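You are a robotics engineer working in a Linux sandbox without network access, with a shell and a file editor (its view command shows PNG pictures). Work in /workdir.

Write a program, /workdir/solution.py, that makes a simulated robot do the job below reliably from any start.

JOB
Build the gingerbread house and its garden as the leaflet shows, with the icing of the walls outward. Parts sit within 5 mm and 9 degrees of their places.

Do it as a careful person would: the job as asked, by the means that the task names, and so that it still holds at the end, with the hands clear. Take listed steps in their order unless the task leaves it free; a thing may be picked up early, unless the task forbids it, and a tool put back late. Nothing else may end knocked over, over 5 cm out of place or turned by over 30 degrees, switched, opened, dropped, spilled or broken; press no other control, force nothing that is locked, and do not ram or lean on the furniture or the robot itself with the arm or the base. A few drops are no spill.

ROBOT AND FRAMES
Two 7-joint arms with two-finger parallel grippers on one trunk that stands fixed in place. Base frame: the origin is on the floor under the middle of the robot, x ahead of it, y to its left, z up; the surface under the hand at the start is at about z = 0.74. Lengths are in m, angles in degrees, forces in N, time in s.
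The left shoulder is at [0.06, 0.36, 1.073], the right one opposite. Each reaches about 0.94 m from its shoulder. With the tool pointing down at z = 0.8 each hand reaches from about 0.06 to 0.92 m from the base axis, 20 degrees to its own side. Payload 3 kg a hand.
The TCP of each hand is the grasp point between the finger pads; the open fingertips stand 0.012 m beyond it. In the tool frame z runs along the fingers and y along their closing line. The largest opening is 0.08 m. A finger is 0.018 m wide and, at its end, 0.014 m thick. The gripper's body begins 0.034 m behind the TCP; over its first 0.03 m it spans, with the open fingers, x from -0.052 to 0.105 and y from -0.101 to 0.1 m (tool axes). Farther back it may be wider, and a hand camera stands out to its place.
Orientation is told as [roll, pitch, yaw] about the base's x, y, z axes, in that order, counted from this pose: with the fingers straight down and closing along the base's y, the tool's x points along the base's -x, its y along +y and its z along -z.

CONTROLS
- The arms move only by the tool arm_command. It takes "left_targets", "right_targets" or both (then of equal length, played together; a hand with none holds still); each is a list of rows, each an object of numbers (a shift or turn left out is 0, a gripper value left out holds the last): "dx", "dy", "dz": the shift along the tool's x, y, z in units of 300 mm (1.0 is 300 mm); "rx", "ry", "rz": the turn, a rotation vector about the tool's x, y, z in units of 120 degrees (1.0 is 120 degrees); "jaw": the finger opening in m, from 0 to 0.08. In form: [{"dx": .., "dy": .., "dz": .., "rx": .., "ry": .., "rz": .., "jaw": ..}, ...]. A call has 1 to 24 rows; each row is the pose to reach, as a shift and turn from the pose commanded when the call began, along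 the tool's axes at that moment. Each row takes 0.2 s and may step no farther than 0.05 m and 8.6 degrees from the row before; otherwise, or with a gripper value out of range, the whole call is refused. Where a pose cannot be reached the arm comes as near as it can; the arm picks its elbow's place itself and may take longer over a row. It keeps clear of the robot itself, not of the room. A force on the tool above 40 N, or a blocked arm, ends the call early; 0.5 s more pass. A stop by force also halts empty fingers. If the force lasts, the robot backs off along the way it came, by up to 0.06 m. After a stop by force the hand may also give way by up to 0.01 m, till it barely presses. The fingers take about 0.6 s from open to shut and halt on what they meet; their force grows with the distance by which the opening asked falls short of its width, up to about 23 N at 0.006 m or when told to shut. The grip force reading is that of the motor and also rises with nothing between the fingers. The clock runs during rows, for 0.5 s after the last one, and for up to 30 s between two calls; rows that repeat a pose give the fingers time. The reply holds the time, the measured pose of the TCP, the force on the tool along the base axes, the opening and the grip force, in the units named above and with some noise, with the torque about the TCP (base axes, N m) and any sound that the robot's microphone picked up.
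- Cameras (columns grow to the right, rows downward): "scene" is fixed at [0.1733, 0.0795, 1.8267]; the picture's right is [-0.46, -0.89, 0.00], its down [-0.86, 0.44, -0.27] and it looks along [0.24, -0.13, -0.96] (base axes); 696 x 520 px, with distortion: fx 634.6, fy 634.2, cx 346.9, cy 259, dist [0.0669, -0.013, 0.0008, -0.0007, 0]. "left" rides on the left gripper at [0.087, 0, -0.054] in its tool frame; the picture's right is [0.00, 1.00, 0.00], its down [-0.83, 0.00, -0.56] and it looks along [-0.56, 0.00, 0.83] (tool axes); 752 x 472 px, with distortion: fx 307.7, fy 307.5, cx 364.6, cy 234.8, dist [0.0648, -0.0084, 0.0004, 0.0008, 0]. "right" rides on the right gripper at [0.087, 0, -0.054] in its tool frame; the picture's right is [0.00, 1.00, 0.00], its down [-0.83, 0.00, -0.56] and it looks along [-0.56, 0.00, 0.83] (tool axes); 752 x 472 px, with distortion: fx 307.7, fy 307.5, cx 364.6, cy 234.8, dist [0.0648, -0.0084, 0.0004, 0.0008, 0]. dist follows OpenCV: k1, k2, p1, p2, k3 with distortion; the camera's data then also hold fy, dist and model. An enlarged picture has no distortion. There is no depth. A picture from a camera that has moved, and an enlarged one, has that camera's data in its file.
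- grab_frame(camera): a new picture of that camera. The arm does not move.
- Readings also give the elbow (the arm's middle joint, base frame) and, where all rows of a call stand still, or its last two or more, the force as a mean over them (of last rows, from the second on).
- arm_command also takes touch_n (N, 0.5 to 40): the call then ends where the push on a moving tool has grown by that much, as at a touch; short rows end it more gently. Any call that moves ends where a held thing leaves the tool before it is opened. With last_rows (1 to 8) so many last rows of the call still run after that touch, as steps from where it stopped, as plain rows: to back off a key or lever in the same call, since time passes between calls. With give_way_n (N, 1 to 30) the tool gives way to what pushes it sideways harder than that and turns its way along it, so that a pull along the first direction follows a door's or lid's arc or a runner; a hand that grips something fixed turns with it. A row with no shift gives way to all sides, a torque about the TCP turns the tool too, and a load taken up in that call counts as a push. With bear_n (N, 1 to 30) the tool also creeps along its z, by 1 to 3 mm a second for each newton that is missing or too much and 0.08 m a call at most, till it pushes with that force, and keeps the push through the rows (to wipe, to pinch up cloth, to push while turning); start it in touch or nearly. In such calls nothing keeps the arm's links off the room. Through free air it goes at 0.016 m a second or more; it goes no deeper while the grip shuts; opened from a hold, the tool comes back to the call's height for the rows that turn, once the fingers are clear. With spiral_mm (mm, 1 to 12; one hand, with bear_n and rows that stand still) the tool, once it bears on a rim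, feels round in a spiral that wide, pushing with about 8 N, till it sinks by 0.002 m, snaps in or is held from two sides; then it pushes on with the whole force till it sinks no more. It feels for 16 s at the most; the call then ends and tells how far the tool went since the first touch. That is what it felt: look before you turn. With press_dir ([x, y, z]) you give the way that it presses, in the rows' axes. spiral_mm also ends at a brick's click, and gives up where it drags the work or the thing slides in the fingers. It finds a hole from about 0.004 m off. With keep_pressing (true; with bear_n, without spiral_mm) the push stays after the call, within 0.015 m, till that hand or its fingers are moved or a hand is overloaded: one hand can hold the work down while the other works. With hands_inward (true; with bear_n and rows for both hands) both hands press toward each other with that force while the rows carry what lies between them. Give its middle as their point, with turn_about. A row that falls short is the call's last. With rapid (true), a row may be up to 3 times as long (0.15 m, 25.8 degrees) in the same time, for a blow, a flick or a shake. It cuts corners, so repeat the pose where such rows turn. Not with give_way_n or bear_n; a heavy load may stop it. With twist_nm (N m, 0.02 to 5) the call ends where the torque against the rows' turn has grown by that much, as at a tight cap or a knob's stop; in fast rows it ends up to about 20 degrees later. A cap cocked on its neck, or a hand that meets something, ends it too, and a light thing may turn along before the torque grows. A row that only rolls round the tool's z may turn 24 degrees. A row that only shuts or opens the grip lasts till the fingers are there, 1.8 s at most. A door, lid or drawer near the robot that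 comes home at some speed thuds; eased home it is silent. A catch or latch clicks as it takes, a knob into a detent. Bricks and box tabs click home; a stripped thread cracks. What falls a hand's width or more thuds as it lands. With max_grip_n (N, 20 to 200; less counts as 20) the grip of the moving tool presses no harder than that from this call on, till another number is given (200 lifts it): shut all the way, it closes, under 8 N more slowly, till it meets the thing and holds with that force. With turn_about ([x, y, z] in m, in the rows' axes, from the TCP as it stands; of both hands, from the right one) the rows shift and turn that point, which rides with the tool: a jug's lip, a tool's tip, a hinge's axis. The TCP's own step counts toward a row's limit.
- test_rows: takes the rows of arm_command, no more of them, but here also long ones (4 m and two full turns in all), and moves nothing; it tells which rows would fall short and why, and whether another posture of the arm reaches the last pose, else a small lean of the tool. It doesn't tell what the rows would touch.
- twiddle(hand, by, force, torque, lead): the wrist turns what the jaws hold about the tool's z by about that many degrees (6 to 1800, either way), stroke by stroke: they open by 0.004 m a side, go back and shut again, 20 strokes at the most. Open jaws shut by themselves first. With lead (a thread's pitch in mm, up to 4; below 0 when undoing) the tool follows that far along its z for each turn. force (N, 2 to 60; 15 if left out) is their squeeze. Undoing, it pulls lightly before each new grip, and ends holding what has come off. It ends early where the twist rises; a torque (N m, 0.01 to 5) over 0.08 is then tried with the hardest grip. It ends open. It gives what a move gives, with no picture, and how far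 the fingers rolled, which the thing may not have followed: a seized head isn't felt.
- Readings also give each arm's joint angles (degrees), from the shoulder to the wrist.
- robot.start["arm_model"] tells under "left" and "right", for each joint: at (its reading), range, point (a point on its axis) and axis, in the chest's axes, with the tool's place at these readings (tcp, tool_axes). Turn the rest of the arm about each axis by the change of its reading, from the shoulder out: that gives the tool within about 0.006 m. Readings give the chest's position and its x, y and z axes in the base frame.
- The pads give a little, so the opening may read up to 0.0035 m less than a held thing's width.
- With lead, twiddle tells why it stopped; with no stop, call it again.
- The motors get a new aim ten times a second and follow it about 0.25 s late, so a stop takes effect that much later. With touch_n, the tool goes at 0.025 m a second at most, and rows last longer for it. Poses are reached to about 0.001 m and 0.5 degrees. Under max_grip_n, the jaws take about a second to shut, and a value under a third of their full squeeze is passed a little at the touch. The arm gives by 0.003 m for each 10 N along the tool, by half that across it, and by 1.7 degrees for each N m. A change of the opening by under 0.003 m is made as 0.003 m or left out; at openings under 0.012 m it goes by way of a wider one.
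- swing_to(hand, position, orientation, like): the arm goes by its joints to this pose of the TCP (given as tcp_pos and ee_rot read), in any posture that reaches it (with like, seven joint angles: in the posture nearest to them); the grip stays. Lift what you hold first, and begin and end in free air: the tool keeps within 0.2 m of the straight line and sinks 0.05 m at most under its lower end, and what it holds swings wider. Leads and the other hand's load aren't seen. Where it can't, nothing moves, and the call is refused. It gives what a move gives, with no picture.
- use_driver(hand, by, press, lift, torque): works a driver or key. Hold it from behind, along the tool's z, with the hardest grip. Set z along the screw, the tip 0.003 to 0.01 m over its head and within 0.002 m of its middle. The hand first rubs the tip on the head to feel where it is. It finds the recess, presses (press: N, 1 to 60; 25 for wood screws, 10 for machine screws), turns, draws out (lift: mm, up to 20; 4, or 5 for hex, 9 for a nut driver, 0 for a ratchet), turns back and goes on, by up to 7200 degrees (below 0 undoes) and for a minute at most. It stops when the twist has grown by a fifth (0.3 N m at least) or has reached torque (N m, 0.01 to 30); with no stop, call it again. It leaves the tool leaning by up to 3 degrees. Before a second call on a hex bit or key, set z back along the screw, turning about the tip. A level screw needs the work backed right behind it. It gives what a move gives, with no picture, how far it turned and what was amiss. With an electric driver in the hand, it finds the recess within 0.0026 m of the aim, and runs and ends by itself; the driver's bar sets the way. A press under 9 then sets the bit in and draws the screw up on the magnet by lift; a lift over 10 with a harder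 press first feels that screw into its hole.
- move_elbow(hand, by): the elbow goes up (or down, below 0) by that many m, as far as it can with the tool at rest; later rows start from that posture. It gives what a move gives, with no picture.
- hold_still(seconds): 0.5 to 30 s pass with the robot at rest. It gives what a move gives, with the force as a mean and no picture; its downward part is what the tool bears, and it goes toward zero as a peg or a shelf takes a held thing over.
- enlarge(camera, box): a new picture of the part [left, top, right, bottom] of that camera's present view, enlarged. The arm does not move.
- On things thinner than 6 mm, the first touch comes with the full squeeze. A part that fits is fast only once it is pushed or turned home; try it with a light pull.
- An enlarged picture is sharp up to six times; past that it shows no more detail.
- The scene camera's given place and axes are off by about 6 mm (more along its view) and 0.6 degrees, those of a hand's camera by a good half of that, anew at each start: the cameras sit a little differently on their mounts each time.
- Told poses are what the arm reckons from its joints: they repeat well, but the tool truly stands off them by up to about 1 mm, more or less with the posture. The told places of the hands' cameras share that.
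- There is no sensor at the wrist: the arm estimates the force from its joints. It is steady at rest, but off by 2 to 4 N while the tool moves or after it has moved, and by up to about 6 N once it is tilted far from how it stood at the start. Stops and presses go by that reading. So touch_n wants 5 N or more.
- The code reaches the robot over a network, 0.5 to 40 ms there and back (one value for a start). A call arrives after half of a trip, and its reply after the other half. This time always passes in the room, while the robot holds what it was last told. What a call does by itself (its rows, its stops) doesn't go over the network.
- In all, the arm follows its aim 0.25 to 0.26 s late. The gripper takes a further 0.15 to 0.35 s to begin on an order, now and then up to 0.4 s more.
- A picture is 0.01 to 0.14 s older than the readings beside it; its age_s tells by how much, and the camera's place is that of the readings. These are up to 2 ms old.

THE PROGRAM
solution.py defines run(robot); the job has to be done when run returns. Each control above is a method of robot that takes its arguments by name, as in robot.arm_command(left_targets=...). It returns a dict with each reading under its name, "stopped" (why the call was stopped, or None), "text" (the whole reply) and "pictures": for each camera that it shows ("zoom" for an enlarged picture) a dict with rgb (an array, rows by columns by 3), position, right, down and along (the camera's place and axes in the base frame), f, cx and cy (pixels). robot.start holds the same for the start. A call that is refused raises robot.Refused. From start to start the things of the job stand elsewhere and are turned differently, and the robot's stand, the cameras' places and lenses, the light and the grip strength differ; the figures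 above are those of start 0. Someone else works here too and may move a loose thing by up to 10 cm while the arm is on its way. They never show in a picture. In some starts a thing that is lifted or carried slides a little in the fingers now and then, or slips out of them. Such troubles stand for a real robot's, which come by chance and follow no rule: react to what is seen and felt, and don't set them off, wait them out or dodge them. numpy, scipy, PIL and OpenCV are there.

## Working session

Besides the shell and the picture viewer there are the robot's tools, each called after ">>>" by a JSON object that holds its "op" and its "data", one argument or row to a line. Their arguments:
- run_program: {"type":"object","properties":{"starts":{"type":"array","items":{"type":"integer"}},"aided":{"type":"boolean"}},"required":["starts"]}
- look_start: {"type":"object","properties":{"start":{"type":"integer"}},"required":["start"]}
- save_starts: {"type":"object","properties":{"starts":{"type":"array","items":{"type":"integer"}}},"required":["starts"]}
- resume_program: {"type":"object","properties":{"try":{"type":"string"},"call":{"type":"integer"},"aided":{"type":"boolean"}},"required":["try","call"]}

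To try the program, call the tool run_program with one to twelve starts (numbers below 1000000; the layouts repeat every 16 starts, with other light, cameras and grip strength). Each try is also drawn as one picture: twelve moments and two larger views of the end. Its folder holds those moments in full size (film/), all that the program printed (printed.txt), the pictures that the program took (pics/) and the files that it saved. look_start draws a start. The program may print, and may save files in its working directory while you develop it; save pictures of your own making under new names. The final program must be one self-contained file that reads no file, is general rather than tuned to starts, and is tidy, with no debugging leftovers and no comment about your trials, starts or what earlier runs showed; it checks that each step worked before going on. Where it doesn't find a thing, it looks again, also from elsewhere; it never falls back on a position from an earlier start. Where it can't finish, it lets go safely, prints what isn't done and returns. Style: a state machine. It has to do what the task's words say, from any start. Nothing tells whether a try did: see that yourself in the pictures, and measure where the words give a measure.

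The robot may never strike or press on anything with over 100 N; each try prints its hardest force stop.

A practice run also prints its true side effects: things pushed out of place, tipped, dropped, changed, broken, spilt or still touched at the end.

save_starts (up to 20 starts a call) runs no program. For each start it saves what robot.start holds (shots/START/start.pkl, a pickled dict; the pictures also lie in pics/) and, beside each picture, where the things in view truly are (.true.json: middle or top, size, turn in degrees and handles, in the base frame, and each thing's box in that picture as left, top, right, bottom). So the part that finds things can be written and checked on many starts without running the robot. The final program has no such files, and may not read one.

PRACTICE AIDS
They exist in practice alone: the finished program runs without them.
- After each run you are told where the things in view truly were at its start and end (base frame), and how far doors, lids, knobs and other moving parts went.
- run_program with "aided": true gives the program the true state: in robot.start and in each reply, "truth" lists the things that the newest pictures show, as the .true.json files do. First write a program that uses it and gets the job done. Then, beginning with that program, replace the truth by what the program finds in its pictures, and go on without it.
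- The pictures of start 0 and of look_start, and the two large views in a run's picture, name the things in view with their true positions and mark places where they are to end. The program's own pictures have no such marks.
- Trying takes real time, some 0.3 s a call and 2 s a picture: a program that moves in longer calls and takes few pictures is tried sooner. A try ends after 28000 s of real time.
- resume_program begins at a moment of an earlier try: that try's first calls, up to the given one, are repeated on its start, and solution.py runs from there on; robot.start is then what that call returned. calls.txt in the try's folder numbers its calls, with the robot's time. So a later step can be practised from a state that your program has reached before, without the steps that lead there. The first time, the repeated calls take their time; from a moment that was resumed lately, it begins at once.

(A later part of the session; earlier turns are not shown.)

```bash
cd /workdir && sed -n 1,300p dev/src/65_world.py
```

```text
# ---------------------------------------------------------------------------------------- world

class World:
    """What is believed about the things on the table, and the looks that keep the belief true."""

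    TABLE = ((150, 950), (-750, 750))
    OVERLOOKS = ((480, 240, 1120), (400, 300, 1200), (560, 200, 1180))
    GAUGE_VIEWS = ((0, 0), (45, 39), (-45, 44), (-135, 34), (-90, 4), (-90, 35), (90, 30))
    STANDING = (1.5, 1.5, 0.5, 1.5, 1.0, 1.5)

    def __init__(self, rig):
        self.rig, self.arms = rig, rig.arms
        self.base, self.rack, self.board = self.slabs = [Body(BASE), Body(RACK), Body(BOARD)]
        self.parts, self.leaflets, self.table = [], [], 740.0

    def scene(self, *without):
        return [body for body in self.slabs + self.parts if body.pose is not None and body not in without]

    def unbuilt(self):
        return [part for part in self.parts if part.step is None]

    def waiting(self):
        """The parts that are in sight, not held and not yet built in."""
        return [part for part in self.unbuilt() if part.pose is not None and all(part is not arm.load for arm in self.arms)]

    def floor(self, points):
        return ground(points, self.slabs, self.table)

    def relief(self, *without, extra=(), way=UP):
        beside = [] if self.rack.pose is None else [Body(NEIGHBOURS, self.rack.pose)]
        return Relief([*self.scene(*without), *self.leaflets, *beside, *extra], self.table, way)

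    def planner(self, arm):
        return Planner(arm, self.relief(arm.load))

    def nearest_arms(self, point):
        return self.arms if point[1] > self.base.centre[1] else self.arms[::-1]

    def shift(self, slab, pose):
        """Believes the slab to be at the pose, with all that stands in it."""
        for part in self.scene(*self.slabs):
            if part.slab is slab:
                part.pose = pose @ inverse(slab.pose) @ part.pose
        slab.pose = pose

    def park(self, arm):
        """Takes the arm out of the way, up and to its own side; the other one first if that is the only way."""
        for mover in (arm, arm.other, arm):
            rest = frame((350, 540 * mover.side, 1120), rz=20 * mover.side) @ DOWN
            if (norm(offset(mover.tool, rest)) < 20 or self.planner(mover).go(rest)) and mover is arm:
                return
        raise Setback(f"no free way for the {arm.name} arm")

    def bring(self, arm, tool, joints):
        """Travels with an arm, after taking the other one away if it stands in the way."""
        planner = self.planner(arm)
        if planner.slack(joints[None], True).any() or not planner.way(arm.joints, joints):
            self.park(arm.other)
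        if not planner.visit([(tool, joints)]):
            self.park(arm.other)
            if not planner.go(tool):
                raise Setback(f"no free way for the {arm.name} arm")

    def overlook(self):
        """Views from high above, and the rough poses of the base, the rack and the board in them."""
        views, known = [], self.base.pose is not None
        yaws = heading(self.base.pose[:3, 0]) + np.arange(-45, 46, 3) if known else range(0, 360, 3)
        for x, y, z in self.OVERLOOKS:
            for arm in self.arms:
                self.planner(arm).go(frame((x, y * arm.side, z), ry=20) @ DOWN)
            views += [arm.look() for arm in self.arms]
            base = match_template(views, WHITE, self.table + BASE_HEIGHT, slab_template(BASE), self.TABLE, 4, yaws)
            trays = match_template(views, WOOD | GINGER, self.table + TRAY_HEIGHT, slab_template(RACK), self.TABLE, 4,
                                   range(-180, 0, 3), 2)
            found = base + sorted(trays, key=lambda peak: -peak[1][1, 3])
            if min(score for score, _ in found) > (0.15 if known else 0.3):
                return views, [fit(Body(slab.shape, pose), views, [], SLIDING, (12, 6, 4)).pose
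                               for slab, (_, pose) in zip(self.slabs, found)]
        raise Setback("the base, the rack and the board were not all found")

    def recheck(self):
        """Looks whether the base, the rack or the board has been moved, and follows it.  Returns whether one has."""
        moves = [(slab, pose) for slab, pose in zip(self.slabs, self.overlook()[1])
                 if norm(offset(slab.pose, pose) / (6, 6, 20, 9, 9, 2.5)) > 1]
        for slab, pose in moves:
            self.shift(slab, pose)
        for slab, _ in moves:
            self.sweep(slab.centre, self.waiting())
        return bool(moves)

    def gauge(self, arm):
        """Views of the empty base from several sides, each with the base's fit in it."""
        shots, planner = [], self.planner(arm)
        for yaw, slant in self.GAUGE_VIEWS:
            tool = planner.aimed(self.base.pose[:3, 3], 270, yaw * arm.side, slant)
            if len(shots) < 5 and planner.go(tool):
                view = arm.look()
                found = fit(self.base, [view], [], (10, 10, 8, 0.7, 0.7, 3), (12, 6, 3))
                found = fit(Body(BASE, found.pose), [view], [], FREE, (2, 1.5))
                if found.quality > 0.4:
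                    shots.append((view, found))
        if len(shots) < 3:
            raise Setback(f"the {arm.name} camera did not see the base well")
        return shots

    def survey(self):
        """Finds the slabs, calibrates the cameras on the base and then finds the leaflets and the parts."""
        self.parts = []
        views, (self.base.pose, self.rack.pose, self.board.pose) = self.overlook()
        views = dict(zip(views, itertools.cycle(self.arms)))
        back = moved(self.base.pose, BASE.corners)[:, 0].max()
        self.leaflets = [Body(LEAFLET, frame((back + 20, y, self.table), rz=-90)) for y in (-460, 0, 460)]
        shots = []
        for arm in self.arms[::-1]:
            self.park(arm.other)
            shots += [(arm, view, found) for view, found in self.gauge(arm)]
        mounts, shifts, self.base.pose = calibrate([(self.arms.index(arm), view.pose, found) for arm, view, found in shots],
                                                   self.base.pose)
        self.table = self.base.pose[2, 3] - BASE_HEIGHT
        self.rack.pose[2, 3] = self.board.pose[2, 3] = self.table + TRAY_HEIGHT
        views.update({view: arm for arm, view, _ in shots})
        for arm, mount, shift in zip(self.arms, mounts, shifts):
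            whites = [view.tint(moved(found.pose, BASE.core * (1, 1, 0))) for by, view, found in shots if by is arm]
            gain = 1 / np.median(whites, 0)
            arm.mount, arm.shift, arm.gain = arm.mount @ mount, arm.shift + shift, arm.gain * gain
            for view in (view for view, by in views.items() if by is arm):
                view.pose, view.rgb, view.maps = shifted(view.pose @ mount, shift), view.rgb * np.float32(gain), {}
        peaks = match_template(list(views), WHITE, self.table, leaflet_template, ((back - 40, 1000), (-700, 900)), 4,
                               range(-130, -50, 2), 2)
        self.leaflets = [Body(LEAFLET, pose) for score, pose in peaks if score > 0.55] or self.leaflets
        for slab, kit in ((self.rack, RACK_PARTS), (self.board, BOARD_PARTS)):
            self.parts += [Part(kind, None if home is None else slab, None if home is None else slab.pose @ home)
                           for kind, home in kit]
        self.sweep(self.rack.centre, self.parts[:len(RACK_PARTS)])
        self.sweep(self.board.centre, self.parts[len(RACK_PARTS):])

    def sweep(self, place, parts):
        """Looks over a place from three sides, and finds the slab that is nearest to it and the parts anew."""
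        slab = min(self.slabs, key=lambda slab: norm(slab.centre - place))
        middle = np.r_[place[:2], slab.pose[2, 3]] + (-20, 25 * (slab is self.board), 0)
        points = middle + box((-120, 0, 120), (-150, 0, 150), (25,))
        views = self.views_of(points, self.scene(), 3, (320,), (5, 30), None)
        self.follow(slab, views, 0 if slab is not self.base else 1)
        self.locate(parts, views, middle)

    def locate(self, parts, views, middle, reach=260):
        """Checks the parts against the views, and searches round the middle for those that are not where they were."""
        def shown(part):
            return sum(view.sees(part.marks, self.scene(part), 8).mean() for view in views) > 1.2

        missed = {}
        for part in parts:
            if part.pose is not None and shown(part):
                found = self.fit_part(part, views)
                if found.quality > (0.25 if part.slab else 0.5):
                    part.pose = found.pose
                else:
                    missed[part], part.pose, part.slab = Part(part.kind, part.slab, part.pose), None, None
        for part in parts * 2:
            if part.pose is None:
                self.find(part, views, middle, reach)
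        for part in parts:
            if part.pose is not None:
                self.face(part, views)
            elif part in missed and not shown(missed[part]):
                part.pose, part.slab = missed[part].pose, missed[part].slab

    def pry(self, part):
        """Looks closely at the spot where there was a trace of a lost part."""
        spot, radius = part.trace, part.shape.radius
        points = spot + box((-radius, 0, radius), (-radius, 0, radius), (8,))
        self.locate([part], self.views_of(points, self.scene(), 3, (230, 290), (12, 30, 48), radius + 60), spot, radius + 30)

    def vacancies(self, kind):
        """The empty places that are meant for parts of a kind, each as its slab and the pose of a part in it."""
        taken = [part.pose[:3, 3] for part in self.scene(*self.slabs) if part.kind is kind]
        kits = (self.rack, RACK_PARTS), (self.board, BOARD_PARTS), (self.base, [step[:2] for step in STEPS])
        places = [(slab, slab.pose @ home) for slab, kit in kits for owner, home in kit if owner is kind and home is not None]
        return [(slab, pose) for slab, pose in places if all(norm(place - pose[:3, 3]) > 10 for place in taken)]

    def find(self, part, views, middle, reach):
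        """Looks for a lost part in the empty places that are meant for it, and then all round the middle."""
        for slab, pose in self.vacancies(part.kind):
            found = self.fit_part(Part(part.kind, slab, pose), views)
            if found.quality > 0.55:
                part.pose, part.slab = found.pose, slab
                return
        if (found := self.discover(part, views, middle, reach)) and found.quality > 0.55:
            part.pose = found.pose
            part.slab = self.holder(part)

    def discover(self, part, views, middle, reach):
        """The best fit of a loose part anywhere round the middle, or None.  A roof panel may lie on its red knob."""
        top = 130 if norm((middle - self.base.centre)[:2]) < 130 else 90
        area = np.r_[middle[:2] - reach, self.table + 3], np.r_[middle[:2] + reach, self.table + top]
        colours, fits, part.trace = list(dict.fromkeys(part.shape.colours)), [], None
        for choice in [colours] + [[GINGER]] * (part.kind is ROOF_PANEL):
            if not any(found.quality > 0.7 for found in fits):
                search = Search(part.kind, choice, views, self.scene(part), self.floor)
                seeds = search.seeds(area, 6)
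                part.trace = seeds[0] if seeds else part.trace
                fits += search.fits(seeds)[:1]
        best = max(fits, key=lambda found: found.quality, default=None)
        return best and self.fit_loose(part, views, best.pose)

    def holder(self, part):
        """The slab in which the part stands, or None."""
        if part.kind.depth > 10 and part.pose[2, 2] > 0.97:
            for slab in self.slabs:
                foot = moved(inverse(slab.pose), part.foot)
                if foot[2] < -7 and (np.abs(foot[:2]) < slab.shape.corners[:, :2].max(0) - 8).all():
                    return slab
        return None

    def face(self, part, views):
        """Believes a wall to be turned round if the views show its icing on the other side."""
        if part.shape in (GABLE, WALL):
            front, back = (sum(view.icing(Body(part.shape, part.pose @ spin), self.scene(part)) for view in views)
                           for spin in part.shape.spins)
            if back > front + 15:
                part.pose = part.pose @ HALF_TURN

    def fit_part(self, part, views):
        """The fit of a part near where it is believed to be, standing in its hole or lying loose."""
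        if part.slab is None:
            return self.fit_loose(part, views, part.pose)
        if not part.kind.depth:
            return self.judge(part, views)
        spread = self.STANDING if part.shape.colours[0] == GINGER else (1.5, 1.5, 0.7, 3, 3, 20)
        return fit(part, views, self.scene(part), spread, axes=part.mouth)

    def fit_loose(self, part, views, pose):
        """The fit of a loose part near a pose.  On the white base, the lollipop's stick has no outline to go by."""
        scene = self.scene(part)
        found = refine(part.kind, pose, views, scene, self.floor)
        if part.kind is LOLLY and ground(found.pose[:3, 3], [self.base], 0.0):
            flat = shifted(LOLLY.rests[0], (*found.pose[:2, 3], self.base.pose[2, 3]))
            flat = refine(LOLLY, swivelled(flat, views, scene), views, scene, self.floor)
            found = flat if flat.quality > found.quality - 0.1 else found
            return found._replace(pose=swivelled(found.pose, views, scene))
        return found

    def gather(self, views, count, middle, radius, distances, slants, worth, witness=None):
        """Adds views of a place until there are count of them, each from the viewpoint that is then worth most.

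        They are taken by the nearer arm if it can, or else by the witness, a planner for the arm that holds nothing.
        """
        for arm in [witness.arm] if witness else sorted(self.nearest_arms(middle), key=lambda arm: bool(arm.load)):
            if len(views) < count and not witness:
                self.park(arm.other)
            planner = witness or self.planner(arm)
            while len(views) < count and planner.visit(planner.viewpoints(middle, distances, slants, worth)):
                views.append(arm.look(middle if radius else None, radius))

    def views_of(self, points, scene, count, distances, slants, radius):
        """Views that show most of the points, from different sides."""
        views, middle = [], points.mean(0)

        def worth(camera):
            apart = min([angle(middle - camera.origin, middle - view.origin) for view in views], default=0)
            return 4 * camera.sees(points, scene, 8).mean() + 2 * ramp(apart, 0, 60)

        self.gather(views, count, middle, radius, distances, slants, worth)
        if len(views) < 2:
            raise Setback("a place cannot be looked at")
        return views

    def study(self, part):
        """Close views of a part from different sides."""
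        return self.views_of(part.marks, self.scene(part), 2, (210, 270), (15, 35, 50), part.shape.radius + 25)

    def examine(self, part, view, witness=None):
        """Two views, corrected by the base, that add most to what a given view tells about a part; and that view."""
        views, scene, point, told = [view] if view else [], self.scene(part) + self.leaflets, part.foot, {}

        def worth(camera):
            told.update({seen: seen.information(part, scene, point) for seen in views if seen not in told})
            known = np.diag([3.0, 3, 3, 6, 6, 6]) ** 2
            known = inverse(inverse(known) + sum(told.values()) + camera.information(part, scene, point))
            return -1.5 * np.log(np.diag(known) @ (1, 1, 0.4, 0.1, 0.1, 0.05 * (len(part.kind.spins) <= 2)))

        stations = ((300, 380, 460), (45, 57, 68)) if witness else ((230, 300), (20, 40, 58))
        self.gather(views, len(views) + 2, (part.centre + point) / 2, part.shape.radius + 45, *stations, worth, witness)
        for seen in views[bool(view):]:
            self.anchor(seen, point)
        return views[::-1]

    def anchor(self, view, point):
        """Corrects the view's pose by the base as it shows round a point, and returns the correction."""
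        found = fit(self.base, [view], self.scene(self.base), (1, 1, 0.7, 0.03, 0.03, 0.15), (3, 2, 1.5), frame(point))
        correction = self.base.pose @ inverse(found.pose)
        view.pose = correction @ view.pose
        return correction

    def follow(self, slab, views, least=1):
        """Follows a slab that was pushed a little, by more than least.  Returns whether the views show it there."""
        found = fit(slab, views, self.scene(slab), (5, 5, 0.7, 0.03, 0.03, 1.5), (10, 5, 2.5, 1.5))
        change, quality = offset(slab.pose, found.pose), found.quality if len(views) > 1 else found.last
```

```bash
cd /workdir && sed -n 300,560p dev/src/65_world.py
```

```text
        change, quality = offset(slab.pose, found.pose), found.quality if len(views) > 1 else found.last
        if quality > 0.4 and max(norm(change[:2]) / 2, abs(change[5]) / 0.8) > least:
            self.shift(slab, slab.pose @ frame((*change[:2], 0), rz=change[5]))
        return quality > 0.4

    def judge(self, part, views):
        """The fit of a part that should be built in."""
        if part.pegged:
            return fit_either(part, views, self.scene(part), (0.5, 0.5, 1, 1.5, 1.5, 3), (0.7, 0.7, 4, 6, 6, 10), 0.05, part.mouth)
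        return fit_either(part, views, self.scene(part), (0.7, 0.7, 1, 0.8, 0.8, 1.2), (3, 3, 4, 5, 5, 6),
                          0.2 if part.shape.radius < 20 else 0.08)

    def in_place(self, pose, step, strict):
        """Whether a part at the pose has done the step; strictly, with a margin for the errors of the eye."""
        place = self.base.pose @ step.goal
        shift, turn = difference(step.kind.shape, pose, place)
        return ((shift < 3.8 and turn < 6 if strict else shift < 5 and turn < 9)
                and (len(step.kind.spins) > 1 or pose[:3, 1] @ place[:3, 1] > 0))


class Strategy:
    """Decides by which arm and grip a part is moved, and where it is laid down in between if one grip will not do."""

    def __init__(self, world):
        self.world = world

    def goal(self, step):
        base = self.world.base
        return Target(base.pose @ shifted(step.goal, (step.aside, 0, 0)), base, step.kind.depth, step.kind.drops, step)

    def planners(self, part, relief):
        return [Planner(arm, relief) for arm in self.world.nearest_arms(part.centre)]

    @staticmethod
    def cheapest(planners, kind, pickings, target, bound=np.inf):
        """The best plan of the nearer arm, unless the other has a much better one; or None."""
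        plan = planners[0].plan(kind, pickings, target, bound)
        if not plan or plan.cost > 5:
            return planners[1].plan(kind, pickings, target, plan.cost - 1.5 if plan else bound) or plan
        return plan

    def direct(self, part, target):
        """The plan for bringing the part to the target with one grip, or None."""
        relief = self.world.relief(part)
        return self.cheapest(self.planners(part, relief), part.kind, relief.pickings(part, part.kind.holds), target)

    def ways(self, part):
        """The ways by which a hand may come down to a part: straight and, near the house, leaning away from it."""
        outward = (part.centre - moved(self.world.base.pose, HOUSE))[:2]
        return [UP] + [UP + 0.8 * frame(rz=heading(outward) + yaw)[:3, 0] for yaw in (0, 40, -40) if norm(outward) < 120]

    def pickings(self, part):
        """The part's own holds by which it can be taken; and then a choice of all holds, by all ways."""
        yield self.world.relief(part).pickings(part, part.kind.holds)
        grips, sorts = part.kind.holds + chance_holds(part.kind.shape), {}
        found = [picking for way in self.ways(part) for picking in self.world.relief(part, way=way).pickings(part, grips)]
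        for hold, stances in sorted(found, key=lambda picking: picking[0].cost + picking[1][0].cost):
            sorts.setdefault(tuple(np.round(hold.tool[:3] * (2, 2, 2, 0.04)).ravel()), (hold, stances))
        yield list(sorts.values())[:60]

    def route(self, part, target, shun):
        """The plan for the part's next move toward the target or, with a part to shun, only out of the way; or None."""
        planners = self.planners(part, self.world.relief(part))
        for pickings in filter(None, self.pickings(part)):
            plan = None if shun else self.cheapest(planners, part.kind, pickings, target)
            if not plan or plan.cost > 9:
                if part.kind.depth > 10 and not (shun or part.slab):
                    plan = self.relay(planners, part, pickings, target, plan.cost if plan else np.inf) or plan
                if part.detours < 7 and (part.pegged or not (plan and plan.relay)):
                    plan = self.detour(planners, part, pickings, target, shun, plan.cost + 1 if plan else np.inf) or plan
            if plan:
                return plan
        return None

    def shelves(self, part, rest, shun):
        """Targets at which the part could be set on the board, the roomiest first; shun is a part to keep away from."""
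        board, others = self.world.board, [other for other in self.world.waiting() if other is not part]
        spots = moved(board.pose, box(range(-90, 91, 15), range(-120, 121, 15), (0,)))
        room = np.full(len(spots), 100.0)
        for other in others:
            tall = other is shun or other.marks[:, 2].max() > board.pose[2, 3] + 35
            room = np.minimum(room, norm(spots[:, None, :2] - other.marks[:, :2]).min(1) - 40 * tall)
        room -= norm(spots - board.centre) / 5
        relief, rest = self.world.relief(part), shifted(rest, -moved(rest, part.shape.centre) * (1, 1, 0))
        yaws, used = range(0, 360, 360 if len(part.kind.spins) > 2 and rest[2, 2] > 0.99 else 45), []
        for spot in spots[np.argsort(-room)]:
            if len(used) < 4 and all(norm(spot - other) >= 55 for other in used):
                poses = np.array([frame(spot, rz=heading(board.pose[:3, 0]) + yaw) @ rest for yaw in yaws])
                points = moved(poses, part.shape.skin)
                fits = ((np.abs(moved(inverse(board.pose), points)[..., :2]) < (112, 147)).all((1, 2))
                        & (relief.clearance(points + 9 * UP) >= 8))
                used += [spot] * bool(fits.any())
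                yield from map(Target, poses[fits])

    def refuge(self, arm, width, origin):
        """Where the held part can be put down again: in the hole that it came from, or else on the board."""
        part, planner = arm.load, self.world.planner(arm)
        stages = itertools.chain([origin] if origin else [], *(self.shelves(part, rest, None) for rest in part.layings()))
        for stage in stages:
            if planner.best_stance(planner.relief.placings(part.kind, inverse(arm.held), width, stage)):
                return stage
        raise Setback("there is no place to put the part down")

    def detour(self, planners, part, pickings, target, shun, bound):
        """The plan for setting the part down so that it is easy to bring to the target from there; or None.

        It is set on the board or, if it is pegged and due, stood in its own hole at another turn.
        Where no stage leads on at once, it may still be worth bringing the part out into the open.
        """
        kind, relief, best = part.kind, planners[0].relief, None
        usable = [hold for hold in kind.holds if relief.placings(kind, hold.tool, hold.width, target)]
        dead_end = 30 if shun or not part.slab else np.inf
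        for rank, rest in enumerate(part.layings() if usable or shun else ()):
            steady = rank < len(kind.layings or kind.rests)
            if (best and bound < 30) or (not steady and (best or bound < dead_end)):
                break
            stages = list(self.shelves(part, rest, shun))
            if part.pegged and not (shun or part.slab or rank):
                stages += [Target(target.pose @ frame(rz=yaw), target.slab, target.depth, target.drops)
                           for yaw in range(45, 360 // len(kind.spins), 45)]
            for stage in stages:
                plan = self.cheapest(planners, kind, pickings, stage, bound)
                if not plan or (best and bound < 30 and best.cost < plan.cost + 0.5 and not stage.slab
                                and norm(best.target.pose[:3, 3] - stage.pose[:3, 3]) > 50):
                    continue
                onward = relief.pickings(Part(kind, stage.slab, stage.pose), usable * steady)
                onward = self.cheapest(planners, kind, onward, target, bound - plan.cost)
                total = plan.cost + (onward.cost if onward else dead_end + 4 * rank)
                if total < bound:
                    bound, best = total, plan
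        return best

    def relay(self, planners, part, pickings, target, bound):
        """The plans of two hands: one lifts a fallen part and offers it upright, the other takes it on.  Or None."""
        world, best = self.world, None
        for giver, taker in (planners, planners[::-1]):
            slab = world.rack if taker.arm.side > 0 else world.board
            for (hold, stances), yaw in itertools.product(pickings, range(0, 360, 30)):
                pose = frame((*slab.centre[:2], world.table + 230), rz=yaw)
                tool = pose @ hold.tool
                if tool[1, 2] * taker.arm.side < 0.8 or tool[2, 0] > 0 or hold.cost + stances[0].cost >= bound:
                    continue
                pick, posture = giver.best_stance(stances), giver.posture(tool)
                if pick and posture:
                    cost = 3 + hold.cost + pick.cost + posture[0] / 2
                    beside = Relief(hand_bodies(tool, hold.width), world.table)
                    takings = beside.pickings(Part(part.kind, slab, pose), part.kind.holds, WIDE_GAPS)
                    if onward := taker.plan(part.kind, takings, target, bound - cost):
                        bound = cost + onward.cost
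                        best = Plan(bound, giver.arm, hold, pick, target, Relay(tool, posture[1], onward))
        return best

    def within_reach(self, part, *without, extra=(), bound=11):
        """Whether the part could be gripped by one of its own holds, with some things taken away and others added."""
        relief = self.world.relief(part, *without, extra=extra)
        planners = self.planners(part, relief)
        return any(planner.best_stance(stances, bound - hold.cost)
                   for hold, stances in relief.pickings(part, part.kind.holds) for planner in planners)

    def obstacle(self, part):
        """The loose or pegged part that has to be moved before this one can be gripped or else dragged; or None."""
        near = sorted((other for other in self.world.waiting()
                       if other is not part and other.detours < 2 and other.slab is not self.world.rack),
                      key=lambda other: norm(other.centre - part.centre) + 100 * (other.kind is CANDY_CANE))[:5]
        for frees, counts in ((self.within_reach, (1, 2, 3)), (self.drag, (0, 1))):
            for group in itertools.chain(*(itertools.combinations(near, count) for count in counts)):
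                if frees(part, *group) and (not group or any(map(self.within_reach, group))):
                    return next(filter(self.within_reach, group), None)
        return None

    def slides(self, part, *without):
        """The straight paths along the ground after which a part would be easier to grip, each after what it gains.

        The part may turn and sway a little to get past things, and may go down a step.
        A path has to gain at its last two stations, since a pushed part lags behind.
        """
        world, relief, marks = self.world, self.world.relief(part, *without), part.marks
        fixed = world.relief(part, *without, *(other for other in world.waiting() if not other.slab))
        middle, fallen = marks.mean(0), part.tipped(1)
        skin, grips = moved(part.pose, part.shape.skin) - middle, part.kind.holds[::1 + len(part.kind.holds) // 90]
        front = min(middle[0], *(moved(slab.pose, slab.shape.corners)[:, 0].min() - 30 for slab in world.slabs))
        yaws = [heading(slab.pose[:3, 0]) + yaw for slab in world.slabs for yaw in range(0, 360, 90)
                if norm(slab.centre - middle) < 220]

        def overlap(poses):
            points = moved(poses, skin)
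            return (fixed.height(points) > points[..., 2] + 2.5).sum(-1)

        def trouble(pose, lying):
            pickings = relief.pickings(Part(part.kind, None, lying), grips)
            return (min([14] + [hold.cost + stances[0].cost for hold, stances in pickings])
                    + 15 * relief.crowding(moved(pose, marks - middle), world.floor(pose[:3, 3])))

        at_first, sunk = trouble(frame(middle), part.pose), overlap(frame(middle))
        for yaw in [*range(0, 360, 20), *yaws]:
            path, pose, before = np.outer(range(8, 150, 8), frame(rz=yaw)[:3, 0]), frame(middle), np.inf
            sways = sorted(itertools.product((0, 2, -2, 4, -4), (0, 5, -5)), key=lambda sway: norm(sway))
            for count, shift in enumerate(path, 1):
                poses = np.array([shifted(pose, path[0] + side / 8 * np.cross(UP, path[0])) @ frame(rz=turn) for side, turn in sways])
                fits = np.flatnonzero(overlap(poses) <= sunk)
                if not fits.size or middle[0] + shift[0] < front or norm((pose := poses[fits[0]])[:3, 3] - middle - shift) > 14:
                    break
                if count == 1 or count % 2 == 0:
                    floor = world.floor(pose[:3, 3])
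                    after = trouble(pose, raised(pose, floor - middle[2]) @ fallen) + 3 * (floor < world.floor(middle) - 5)
                    gain, before = at_first - max(before, after) - count / 12, after
                    if gain > 0:
                        yield gain, path[:count]

    def drag(self, part, *without):
        """How the shut fingers can slide a part free, by a push on its side or else pressed on its top; or None."""
        world, best, bound = self.world, None, np.inf
        slides = [] if part.slab else sorted(self.slides(part, *without), key=lambda slide: -slide[0])
        reliefs = [(world.relief(part, *without, way=way), world.relief(*without, way=way)) for way in self.ways(part)]
        planners = self.planners(part, reliefs[0][0])

        @cache
        def starts(*push):
            tools, costs = contacts(part, np.array(push))
            found = []
            for relief, with_part in reliefs:
                room = relief.hand_clearance(shifted(tools, 5 * np.array(push)), 0)
                index = np.argsort(costs + tightness(room))[:min(150, (room >= 0.9).sum())]
                if index.size and (index := index[with_part.hand_clearance(tools[index], 0) >= 0.9][:60]).size:
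                    found.append((relief, tools[index], costs[index] + norm(relief.way - UP) - 3 * push[2], room[index]))
            return found

        for gain, path in slides:
            for push in (unit(path[0]), -UP) if 1 - gain < bound else ():
                for relief, tools, costs, room in starts(*push):
                    if (costs + tightness(room)).min() - gain >= bound:
                        continue
                    least = np.min([room, *(relief.hand_clearance(shifted(tools, 5 * push + shift), 0) for shift in path)], 0)
                    totals = costs + tightness(least) - gain
                    stances = [Stance(totals[k], tools[k], relief.way) for k in np.argsort(totals)]
                    for planner in planners:
                        if stance := planner.best_stance(stances, bound - 0.5):
                            best, bound = Drag(planner.arm, stance, push, path[-1]), stance.cost
        return best

    def hindrance(self, step, needed):
        """A loose part to move before the step, as it lies on the base or would be hard to grip afterwards; or None."""
        world, built = self.world, Body(step.kind.shape, self.goal(step).pose)
        loose = [part for part in world.waiting() if not part.slab]
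        for part in loose:
            if part is needed or part.detours > 1:
                continue
            if ground(part.centre, [world.base], 0.0):
                return part
            if (part.kind is step.kind or part.detours or norm(part.centre - built.centre) > 220
                    or self.within_reach(part, *loose, extra=[built], bound=7)):
                continue
            if self.within_reach(part, *loose, bound=7) or (
                    not self.within_reach(part, *loose, extra=[built])
                    and (self.within_reach(part, *loose) or not self.within_reach(part, *world.waiting()))):
                return part
        return None
```

```bash
cd /workdir && cat dev/src/50_arm.py dev/src/40_parts.py
```

```text
# ----------------------------------------------------------------------------------------- arms

class Setback(Exception):
    """A step did not go as planned."""


class Chain:
    """The joints of an arm: where they put the tool, and which of their angles put it at a pose."""

    EASE = np.array([0, 10, 0, 110, 0, 65, -45.0])
    GIVE = np.array([100, 80, 80, 80, 110, 90, 170.0])
    SEEDS = np.array([(q3 / -2, 15, q3, 110, q5, 65, q7) for q3, q5 in ((0, 0), (50, -70), (-50, 70), (30, 70), (-30, -70))
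                      for q7 in (-160, -45, 70)])

    def __init__(self, model, chest, side):
        self.side, self.zero = side, np.array(model["at"])
        self.low, self.high = np.array(model["range"]).T
        self.axes = unit(np.array(model["axis"])) @ chest[:3, :3].T
        self.points = moved(chest, 1000 * np.array(model["point"]))
        self.tool = chest @ told_pose(model["tcp"], model["tool_axes"])
        self.crosses = np.cross(np.eye(3), self.axes[:, None])

    def forward(self, joints):
        """The tool's poses, and the points and axes of the joints, for rows of joint angles."""
        turns = np.radians(joints - self.zero)[..., None, None]
        turns = np.eye(3) + np.sin(turns) * self.crosses + (1 - np.cos(turns)) * (self.crosses @ self.crosses)
        pose, points, axes = np.tile(np.eye(4), (len(joints), 1, 1)), [], []
        for k in range(7):
            points.append(pose[:, :3, :3] @ self.points[k] + pose[:, :3, 3])
            axes.append(pose[:, :3, :3] @ self.axes[k])
            pose[:, :3, :3] = pose[:, :3, :3] @ turns[:, k]
            pose[:, :3, 3] = points[k] - pose[:, :3, :3] @ self.points[k]
        return pose @ self.tool, np.stack(points, 1), np.stack(axes, 1)

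    def strain(self, joints):
        """How awkward each posture is."""
        room = np.minimum(joints - self.low, self.high - joints)
        return (((joints - self.EASE) / self.GIVE) ** 2 + 3 * ramp(room, 28, 0) ** 2).sum(-1)

    def solve(self, goal, joints, relax):
        """Steers rows of joint angles to the pose, easing their strain if told to; also tells which got there."""
        for left in range(30 if relax else 10, -1, -1):
            pose, points, axes = self.forward(joints)
            slopes = np.concatenate([np.cross(axes, pose[:, None, :3, 3] - points) / 300, axes], 2)
            miss = np.c_[(goal[:3, 3] - pose[:, :3, 3]) / 300,
                         Rotation.from_matrix(goal[:3, :3] @ pose[:, :3, :3].transpose(0, 2, 1)).as_rotvec()]
            square = slopes.transpose(0, 2, 1) @ slopes
            drift = np.zeros_like(joints)
            if relax and left > 4:
                nudge = np.eye(7) * 0.5
                drift = np.clip(6 * (self.strain(joints[:, None] - nudge) - self.strain(joints[:, None] + nudge)), -0.2, 0.2)
            step = np.linalg.solve(square + 0.002 * np.eye(6), miss[..., None] - slopes.transpose(0, 2, 1) @ drift[..., None])
            step = np.degrees((slopes @ step)[..., 0] + drift)
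            joints = np.clip(joints + step / np.maximum(np.abs(step).max(1, keepdims=True) / 25, 1), self.low + 3, self.high - 3)
        return joints, (norm(miss) < 0.004) & (np.linalg.eigvalsh(square)[:, 0] > 0.07 ** 2)

    def follow(self, joints, goal):
        """The posture that an arm would come to on a straight way to the goal, or None."""
        joints, reached = self.solve(goal, joints[None], False)
        return joints[0] if reached[0] else None

    def spheres(self, joints):
        """Balls that hold the arm from the elbow to the flange, as centres for each posture, and radii.

        The forearm bulges out to one side of the wrist.
        """
        pose, points, axes = self.forward(joints)
        elbow, wrist, bulge = points[:, 3], points[:, 4], -self.side * axes[:, 5]
        centres = [elbow + share * (wrist - elbow) for share in (0, 0.25, 0.5, 0.75, 1)]
        centres += [wrist + out * bulge - back * axes[:, 4] for out, back in ((80, 0), (78, 65), (62, 125))]
        centres = np.concatenate([np.stack(centres, 1), moved(pose, [(0, 0, -255), (0, 0, -215), (0, 0, -150)])], 1)
        return centres, np.array([110, 95, 80, 75, 72, 58, 50, 48, 50, 62, 60.0])


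def told_pose(position, axes):
    pose = frame(1000 * np.array(position))
    pose[:3, :3] = Rotation.from_matrix(np.array(axes).T).as_matrix()
    return pose


class Rig:
    """The robot, its latest readings and its two arms."""

    def __init__(self, robot):
        self.robot, self.readings = robot, robot.start
        self.arms = [Arm(self, "left"), Arm(self, "right")]

    def call(self, control, **arguments):
        try:
            reply = getattr(self.robot, control)(**arguments)
        except self.robot.Refused as refusal:
            raise Setback(f"{control} was refused: {refusal}") from refusal
        if "left_tcp_pos" in reply:
            self.readings = reply
        return reply


class Arm:
    """One arm with its gripper and its camera.

    Its load is the part that it holds, at the pose held in the tool's frame.  Its mishaps are the poses
    of the tool at which something has gone wrong in the present step.
    """

    def __init__(self, rig, name):
        self.rig, self.name, self.side = rig, name, 1 if name == "left" else -1
        start = rig.readings
        self.chain = Chain(start["arm_model"][name], told_pose(start["chest position"], start["chest axes"]), self.side)
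        self.picture = start["pictures"][name]
        self.shift, self.gain = np.zeros(3), np.ones(3)
        self.load, self.held, self.pinched, self.mishaps = None, None, 0.0, []
        self.mount = inverse(self.tool) @ told_pose(self.picture["position"],
                                                    [self.picture[axis] for axis in ("right", "down", "along")])

    def reading(self, name):
        return np.array(self.rig.readings[f"{self.name}_{name}"], float)

    @property
    def tool(self):
        return frame(1000 * self.reading("tcp_pos") + self.shift, *self.reading("ee_rot")) @ DOWN

    @property
    def joints(self):
        return self.reading("joint angles")

    @property
    def opening(self):
        return 1000 * float(self.reading("grip_width"))

    @property
    def squeeze(self):
        return float(self.reading("gripper_force"))

    @property
    def other(self):
        return self.rig.arms[self.side > 0]

    def command(self, rows, **options):
        return self.rig.call("arm_command", **{f"{self.name}_targets": rows}, **options)["stopped"]

    def grip(self, opening):
        """Sets the opening.  The force limit is lifted near the shut end, where it would make the jaws hunt."""
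        self.command([{"jaw": float(np.clip(opening, 0, 80)) / 1000}] * 3, max_grip_n=20 if opening > 10 else 200)

    def pinch(self, width):
        """Closes on a thing of this width just firmly enough to carry it, since the parts are soft or brittle."""
        self.grip(width - (3.7 if width > 12 else 2.45))
        if self.squeeze < (6.5 if 12 > width and self.opening > width - 0.8 else 3.5):
            self.grip(width - 6.7)
        self.pinched = self.opening

    def gripping(self):
        """Whether something is still between the fingers.  A grip that has gone slack is tightened first."""
        if self.squeeze < 2.5 and self.opening > self.pinched - 2.5:
            self.grip(self.opening - 5)
        return self.squeeze > 1.5 and self.opening > self.pinched - 2.5

    def stands_at(self, goal):
        miss = offset(self.tool, goal)
        return norm(miss[:3]) < 5 and norm(miss[3:]) < 3

    def rows(self, goal, pace, lead=None):
        """The rows of a straight move to the goal; with a lead, the first row goes to that pose."""
        first, last = np.zeros(6) if lead is None else offset(self.tool, lead), offset(self.tool, goal)
        count = int(np.ceil(max(norm((last - first)[:3]) / pace, norm((last - first)[3:]) / 6, 1)))
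        steps = np.linspace(first, last, count + 1)[lead is None:] / (300, 300, 300, 120, 120, 120)
        return [dict(zip(("dx", "dy", "dz", "rx", "ry", "rz"), step.tolist())) for step in steps]

    def glide(self, goal, pace=20.0, touch=None, lead=None):
        """Moves straight to the goal, by pace in each row.  Returns whether nothing stopped it."""
        for _ in range(8):
            rows = self.rows(goal, pace, lead)
            if self.command(rows[:24], **({"touch_n": touch} if touch else {})):
                return False
            if len(rows) <= 24:
                break
            lead = None
        return True

    def move(self, goal, pace=20.0, touch=None):
        """Like glide, where the way should be free."""
        if not (self.glide(goal, pace, touch) and self.stands_at(goal)):
            raise Setback(f"the {self.name} hand was held up")

    def swing(self, joints):
        """Swings to a posture.  Returns whether the robot knew a way there."""
        goal = self.chain.forward(joints[None])[0][0]
        turn = Rotation.from_matrix((goal @ DOWN)[:3, :3]).as_euler("xyz", degrees=True)
        try:
            reply = self.rig.call("swing_to", hand=self.name, position=((goal[:3, 3] - self.shift) / 1000).tolist(),
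                                  orientation=turn.tolist(), like=joints.tolist())
        except Setback:
            return False
        if reply["stopped"]:
            raise Setback(f"the {self.name} arm was stopped: {reply['stopped']}")
        return True

    def camera(self, tool):
        """The camera as it would stand with the tool at a pose."""
        return Camera(self.picture, tool @ self.mount,
                      hand_bodies(tool, self.opening) + hand_bodies(self.other.tool, self.other.opening))

    def look(self, point=None, radius=None):
        """Takes a picture; with a point, an enlarged one that shows the given radius round it."""
        self.rig.call("hold_still", seconds=0.5)
        camera, picture = self.camera(self.tool), None
        if point is not None:
            half = max(radius * camera.focus[0] / norm(point - camera.origin), camera.size[1] / 8)
            half = half * camera.size / camera.size[1]
            if half[1] < camera.size[1] / 2.6:
                middle = np.clip(camera.project(point)[0], half, camera.size - half)
                window = np.r_[middle - half, middle + half].astype(int).tolist()
                picture = self.rig.call("enlarge", camera=self.name, box=window)["pictures"]["zoom"]
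        picture = picture or self.rig.call("grab_frame", camera=self.name)["pictures"][self.name]
        return View(picture, camera.pose, camera.hands, self.gain)


# ---------------------------------------------------------------------------------------- parts

Hold = namedtuple("Hold", "tool width cost")
Kind = namedtuple("Kind", "name shape holds spins depth drops rests layings", defaults=(None,))
Step = namedtuple("Step", "kind goal entry_turn aside", defaults=(0, 0))


def distance_to(bodies, points):
    """How far the points stay from the bodies, at the least; below zero where they reach into them."""
    return min((moved(inverse(body.pose), points) @ planes[:, :3].T + planes[:, 3]).max(1).min()
               for body in bodies for planes in body.shape.planes)


def sunk_share(bodies, points):
    """The share of the points that lie well inside the bodies."""
    return np.any([(moved(inverse(body.pose), points) @ planes[:, :3].T + planes[:, 3]).max(1) < -2
                   for body in bodies for planes in body.shape.planes], 0).mean()


def hand_bodies(tool, opening):
    return [Body(PALM, tool)] + [Body(FINGER, tool @ side @ frame((0, opening / 2, 0))) for side in (np.eye(4), HALF_TURN)]


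def holds(shape, width, places, tilts=(0,), plane=np.eye(4), contact=None):
    """Poses of the tool in the part's frame, closing along the y of the plane.

    Places are (x, z, cost) in that plane.  With a line of contact, a hold costs more the less of it the pads cover.
    """
    found = []
    for (x, z, cost), tilt, side in itertools.product(places, tilts, (np.eye(4), HALF_TURN)):
        tool = plane @ frame((x, 0, z), ry=tilt) @ DOWN @ side
        covered = 12.0
        if contact is not None:
            line = moved(inverse(tool) @ plane, np.linspace(*contact, 21))
            covered = ((np.abs(line[:, 0]) < 8.5) & (np.abs(line[:, 2] - 2.5) < 9)).mean() * norm(line[0] - line[-1])
        palm, *fingers = hand_bodies(tool, width + 5)
        if covered > 3.5 and distance_to([palm], shape.skin) > 5 and distance_to(fingers, shape.skin) > 1:
            found.append(Hold(tool, width, cost + 2.5 * ramp(covered, 10, 3)))
    return found


def both_ways(shape, width, places, tilts, plane, contact=None):
    """Like holds, and the same mirrored in x."""
    return [hold for sign in (1, -1) for hold in holds(
        shape, width, [(sign * x, z, cost) for x, z, cost in places], [sign * tilt for tilt in tilts], plane, contact)]


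@cache
def chance_holds(shape):
    """Holds between opposite faces, drawn at random, for a part that lies so that none of its own holds will do."""
    random, count, found = np.random.default_rng(0), 24000 // len(shape.spins), []
    faces = np.vstack([hull.points[hull.simplices] for hull in shape.hulls])
    areas = norm(np.cross(faces[:, 1] - faces[:, 0], faces[:, 2] - faces[:, 0]))
    index = random.choice(len(faces), count, p=areas / areas.sum())
    points = np.einsum("sc,sck->sk", random.dirichlet((1, 1, 1), count), faces[index])
    normals = np.vstack([hull.equations[:, :3] for hull in shape.hulls])[index]
    enter, leave = np.swapaxes([crossing(planes, points, normals) for planes in shape.planes], 0, 1)
    near, far = np.where(enter < leave, enter, 0).min(0), np.where(enter < leave, leave, 0).max(0)
    for middle, closing, width in zip(points + normals * (near + far)[:, None] / 2, normals, far - near):
        tool, across = np.eye(4), unit(np.cross(closing, random.normal(size=3)))
        tool[:3, :3], on_pad = np.c_[across, closing, np.cross(across, closing)], random.uniform((-6, 0, -2), (6, 0, 9.5))
        tool[:3, 3] = middle - tool[:3, :3] @ on_pad
        x, y, z = moved(inverse(tool), shape.skin).T
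        if 7 < width < 72 and z.min() > -29 and not (np.abs(y[(np.abs(x) < 10) & (z < 15)]) > width / 2 + 1.2).any():
            lever = norm(np.cross(shape.core.mean(0) - middle, closing))
            found.append(Hold(tool, width, 1 + lever / 20 + 2 * ramp(on_pad[2], 6.5, 9.5) + ramp(abs(on_pad[0]), 3, 6)))
    return found


def resting(shape, pose):
    """The pose, raised or lowered so that the shape touches the ground."""
    return raised(pose, -moved(pose, shape.corners)[:, 2].min())


def gumdrop_kind(name, shape):
    """A gumdrop that is laid down aslant falls on its foot, or else on its side."""
    axis = ((0, 0, 1), (0, 0, 16))
    grips = (holds(shape, 17.5, [(x, z, x / 8) for x in (0, 4) for z in (15, 18, 21)], (0,), contact=axis)
             + holds(shape, 17.5, [(x, z, x / 20) for x in (0, 4, 7) for z in (15, 18, 21)], (20, 30, 36, 42, 48), contact=axis)
             + holds(shape, 17.5, [(7.5, z, 0.3) for z in (9, 12, 15)], (42, 48, 55, 62, 70, 90, 135), contact=axis)
             + holds(shape, 17.5, [(9.5, 14, 0.8)], (55, 62, 70), contact=axis)
             + holds(shape, 17.5, [(0, 2, 0.5), (4, 2, 1)], (135, 155, 180), contact=axis)
             + holds(shape, 20, [(x, 6, 1) for x in (0, 4)], plane=frame((0, 0, 10), rx=90)))
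    return Kind(name, shape, grips, shape.spins, 6, ((0.8, 0), (2, 0.3), (3.5, 1.5)),
                *([resting(shape, frame(ry=tilt)) for tilt in tilts] for tilts in ((0, 91.8, 180), (0, 24, 91.8, 130))))


ONE_WAY = np.eye(4)[None]
ACROSS = frame(rz=90)
SLOT_DROPS = ((1.5, 0), (5, 0.3), (8, 0.8))
RETURN_DROPS = ((0.8, 0), (4, 1), (8, 2))
LYING_PLATE = (frame((0, 0, 4), rx=90), frame((0, 0, 4), rx=-90))


def plate_kind(name, shape, heights, foot, tilts=(0,), spins=ONE_WAY, depth=14, drops=SLOT_DROPS):
    """A plate is held by its faces at one of the heights; if it has fallen over, by its foot's width and height."""
    grips = holds(shape, 8, [(0, z, 0.4 * rank) for rank, z in enumerate(heights)], tilts)
    grips += both_ways(shape, foot[0], [(9.5, foot[1], 0), (11, foot[1], 1.5)], (90,), ACROSS)
    return Kind(name, shape, grips, spins, depth, drops, LYING_PLATE)


FRONT_GABLE = plate_kind("front gable", GABLE, (70, 76), (60, -11.5), (0, 15, -15))
BACK_GABLE = FRONT_GABLE._replace(name="back gable")
SIDE_WALL = plate_kind("side wall", WALL, (44, 48, 52), (48, -11.5))
TREE_FOOT = plate_kind("lower tree half", LOWER_TREE, (38, 42, 48), (28, -11.5), (0, 15, -15), LOWER_TREE.spins)
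TREE_TOP = plate_kind("upper tree half", UPPER_TREE, (62, 65, 68, 71, 74), (62, 1), (0, 15, -15), UPPER_TREE.spins, 33,
                      ((5, 0), (9, 0.2), (13, 0.4), (17, 0.8), (21, 1.5)))
FENCE_PANEL = plate_kind("fence", FENCE, (18, 22, 26, 29, 32), (44, -11.5), (0, 15, -15, 30, -30, 45, -45))
ROOF_PANEL = Kind("roof panel", ROOF,
                  holds(ROOF, 20, [(0, 22, 0)]) + holds(ROOF, 20, [(0, 22, 1)], plane=ACROSS)
                  + holds(ROOF, 20, [(0, 24, 1.2)], (18, -18, 35, -35)),
                  ROOF.spins, 0, ((2.0, 0),), (frame(),), [resting(ROOF, frame(rx=tilt)) for tilt in (0, 25, 50, 70)])
SUGAR_STICK = Kind("sugar stick", STICK,
                   holds(STICK, 14, [(x, z, cost + abs(z) / 25) for x, cost in ((6, 0), (7.5, 0.6), (9, 2))
                                     for z in (0, -20, 20, -40, 40)], (90,))
                   + holds(STICK, 14, [(9.5, z, 1.5 + abs(z) / 25) for z in (0, -20, 20, -40, 40)], (62, 118)),
                   STICK.spins, 0, ((2.5, 0), (4.5, 0.4), (6.5, 1.5)), (frame((0, 0, 7), ry=90),))
CANDY_CANE = Kind("candy cane", CANE,
                  holds(CANE, 9.8, [(4, 48, 0), (8, 54, 0.1), (12, 55, 0.3), (17, 54, 0.5), (12, 60, 0.9)], (0, 15, -15, 30, -30))
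                  + both_ways(CANE, 33.8, [(0, 47, 0.5)], (10, 20, 30), frame((12, 0, 0), rz=90))
                  + both_ways(CANE, 33.8, [(8.5, 44, 2), (11.5, 45, 3)], (45, 90), frame((12, 0, 0), rz=90))
                  + both_ways(CANE, 9.8, [(8.7, z, 2.5) for z in (-6, 10, 24)], (90,), ACROSS),
                  ONE_WAY, 14, SLOT_DROPS, (frame((0, 0, 4.9), rx=90), frame((0, 0, 4.9), rx=-90)))
LOLLY = Kind("lollipop", LOLLIPOP,
             holds(LOLLIPOP, 10, [(0, 3, 0), (4, 4, 0.3), (-4, 4, 0.3)], (0, 20, -20, 35, -35, 50, -50, 65, -65, 80, -80))
             + both_ways(LOLLIPOP, 29.3, [(0, 0, 0), (9, 0, 0), (11.7, 1, 0), (11.7, 2.5, 0)], (40, 50, 60, 90), ACROSS,
                         ((-5, 0, 0), (5, 0, 0)))
             + [hold for turn, aside in ((25, 0), (45, 1), (60, 5)) for sign in (1, -1)
                for hold in both_ways(LOLLIPOP, 29.3, [(9, aside, 0.5 + aside / 4)], (90,), frame(ry=sign * turn) @ ACROSS)],
             LOLLIPOP.spins, 14, ((0, 0), (4, 1), (8, 2)), (frame((0, 0, 5), rx=90), frame((0, 0, 15), ry=77.2)))
RED_DROP = gumdrop_kind("red gumdrop", RED_GUMDROP)
GREEN_DROP = gumdrop_kind("green gumdrop", GREEN_GUMDROP)

# The steps of the leaflet, in the base's frame: x to the right as seen from the garden, y to the back.
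# The icing of a plate is on its -y face.  A side wall comes down askew, since it only just fits between the gables.
# A roof panel is let go a little nearer to the ridge, from where it slides against the lips of the gables.
STEPS = [Step(FRONT_GABLE, frame((0, -16, 0))), Step(BACK_GABLE, frame((0, 76, 0), rz=180)),
         Step(SIDE_WALL, frame((42, 30, 0), rz=90), 28), Step(SIDE_WALL, frame((-42, 30, 0), rz=-90), 28),
         Step(ROOF_PANEL, frame((-30.7, 30, 75.1), ry=-35), aside=2.2),
         Step(ROOF_PANEL, frame((30.7, 30, 75.1), ry=35), aside=-2.2),
         Step(SUGAR_STICK, frame((0, 30, 102), rx=90)),
         Step(TREE_FOOT, frame((108, 44, 0))), Step(TREE_FOOT, frame((-108, 44, 0))),
         Step(TREE_TOP, frame((108, 44, 0), rz=90)), Step(TREE_TOP, frame((-108, 44, 0), rz=90)),
         Step(LOLLY, frame((-116, -38, 44.3))),
         Step(CANDY_CANE, frame((-62, -52, 0), rz=180)), Step(CANDY_CANE, frame((62, -52, 0))),
         Step(RED_DROP, frame((-21, -52, -6))), Step(GREEN_DROP, frame((21, -52, -6))),
         Step(GREEN_DROP, frame((-21, -90, -6))), Step(RED_DROP, frame((21, -90, -6))),
         Step(FENCE_PANEL, frame((98, -90, 0))), Step(FENCE_PANEL, frame((-98, -90, 0)))]
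PEGGED = (CANDY_CANE, LOLLY)
HOUSE = (0, 30, 0)

# Where the kit keeps its parts, in the frames of the rack and of the board.  Parts with no place lie loose.
RACK_PARTS = [(FRONT_GABLE, frame((42, 55, 0))), (BACK_GABLE, frame((-42, 110, 0))),
              (TREE_TOP, frame((70, 110, -14))), (TREE_TOP, frame((-70, 55, -14)))]
RACK_PARTS += [(kind, frame((x, y, 0))) for kind, y in ((SIDE_WALL, 0), (TREE_FOOT, -55), (FENCE_PANEL, -110))
               for x in (53, -53)]
BOARD_PARTS = [(CANDY_CANE, frame((-80, -65.5, 0), ry=3)), (CANDY_CANE, frame((56, -65.5, 0), ry=3)),
               (ROOF_PANEL, None), (ROOF_PANEL, None), (SUGAR_STICK, None), (LOLLY, frame((0, -65.5, 44.8))),
               (RED_DROP, None), (RED_DROP, None), (GREEN_DROP, None), (GREEN_DROP, None)]


class Part(Body):
    """A part of the kit: where it is believed to be, the slab that it stands in and the step that it has done.

    While it is lost, its trace is where something of its colour was last seen.
    """

    def __init__(self, kind, slab, pose):
        super().__init__(kind.shape, pose)
        self.kind, self.slab, self.step, self.trace, self.detours = kind, slab, None, None, 0

    @property
    def marks(self):
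        return moved(self.pose, self.shape.core)

    @property
    def foot(self):
        """The end of the part that goes into a hole; else its middle."""
        return moved(self.pose, (0, 0, self.shape.corners[:, 2].min())) if self.kind.depth else self.centre

    @property
    def mouth(self):
        """The part's axes, at the height of the top of the slab that it stands in."""
        return shifted(self.pose, self.pose[:3, 2] * (self.slab.pose[2, 3] - self.pose[2, 3]))

    @property
    def pegged(self):
        return any(self.kind is kind for kind in PEGGED)

    def tipped(self, share):
        """The part's pose on the ground at the origin, when it has fallen by a share of the way to its nearest rest."""
        ups = (np.array(self.kind.rests)[:, None] @ self.kind.spins)[..., 2, :3].reshape(-1, 3) @ self.pose[:3, :3].T
        turn = Rotation.align_vectors([UP], [UP + share * (ups[np.argmax(ups[:, 2])] - UP)])[0].as_rotvec(degrees=True)
        return resting(self.kind.shape, twist(np.r_[0, 0, 0, turn]) @ shifted(self.pose, -self.marks.mean(0)))

    def layings(self):
        """The poses in which the part may be laid down: those of its kind, then ones from which it falls to rest."""
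        return [*(self.kind.layings or self.kind.rests), *map(self.tipped, (0.65, 0.35, 0))]


def swivelled(pose, views, scene):
    """The lollipop's pose, turned about its head to where the views show the streak of its stick."""
    poses = pose @ twist(np.outer(range(0, 360, 2), (0, 0, 0, 0, 1, 0)))
    scores = sum(view.streaks(moved(poses, np.outer(range(-18, -56, -2), UP)), scene) for view in views)
    return poses[np.argmax(ndimage.gaussian_filter1d(scores, 1.5, mode="wrap"))]


def refine(kind, pose, views, scene, floor, again=True):
    """The best fit of a loose part near a pose; where the part could rest flat on the ground, that is preferred."""
    shape, free = kind.shape, fit(Body(kind.shape, pose), views, scene)
    turn, sink, doubt = (181, 15, 0.2) if shape.radius < 20 else (25, 7, 0.05)
    centre, rests, scores = moved(free.pose, shape.centre), [], [(free.quality - doubt, free)]
    options = [frame(rz=yaw) @ rest for rest in kind.rests for yaw in range(0, 360, 5)]
    for rest in sorted(options, key=lambda option: difference(shape, option, free.pose)[1]):
        if difference(shape, rest, free.pose)[1] < turn and all(difference(shape, rest, old)[1] > 40 for old in rests):
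            rests.append(rest)
    for rest, level in itertools.product(rests, np.unique(floor(centre + box((-4, 4), (-4, 4), (0,))))):
        middle = moved(rest, shape.centre)
        if abs(level + middle[2] - centre[2]) < sink:
            rest = shifted(rest, np.r_[centre[:2] - middle[:2], level])
            found = fit(Body(shape, rest), views, scene, (5, 5, 0.6, 0.3, 0.3, 25), (5, 3.5, 2, 1.5),
                        frame(moved(rest, shape.centre)))
            scores.append((found.quality - 0.1 * (rest[2, 2] < -0.9), found))
    best = max(scores, key=lambda pair: pair[0])[1]
    if again and difference(shape, best.pose, free.pose)[0] > 2.5:
        return refine(kind, best.pose, views, scene, floor, False)
    return best
```

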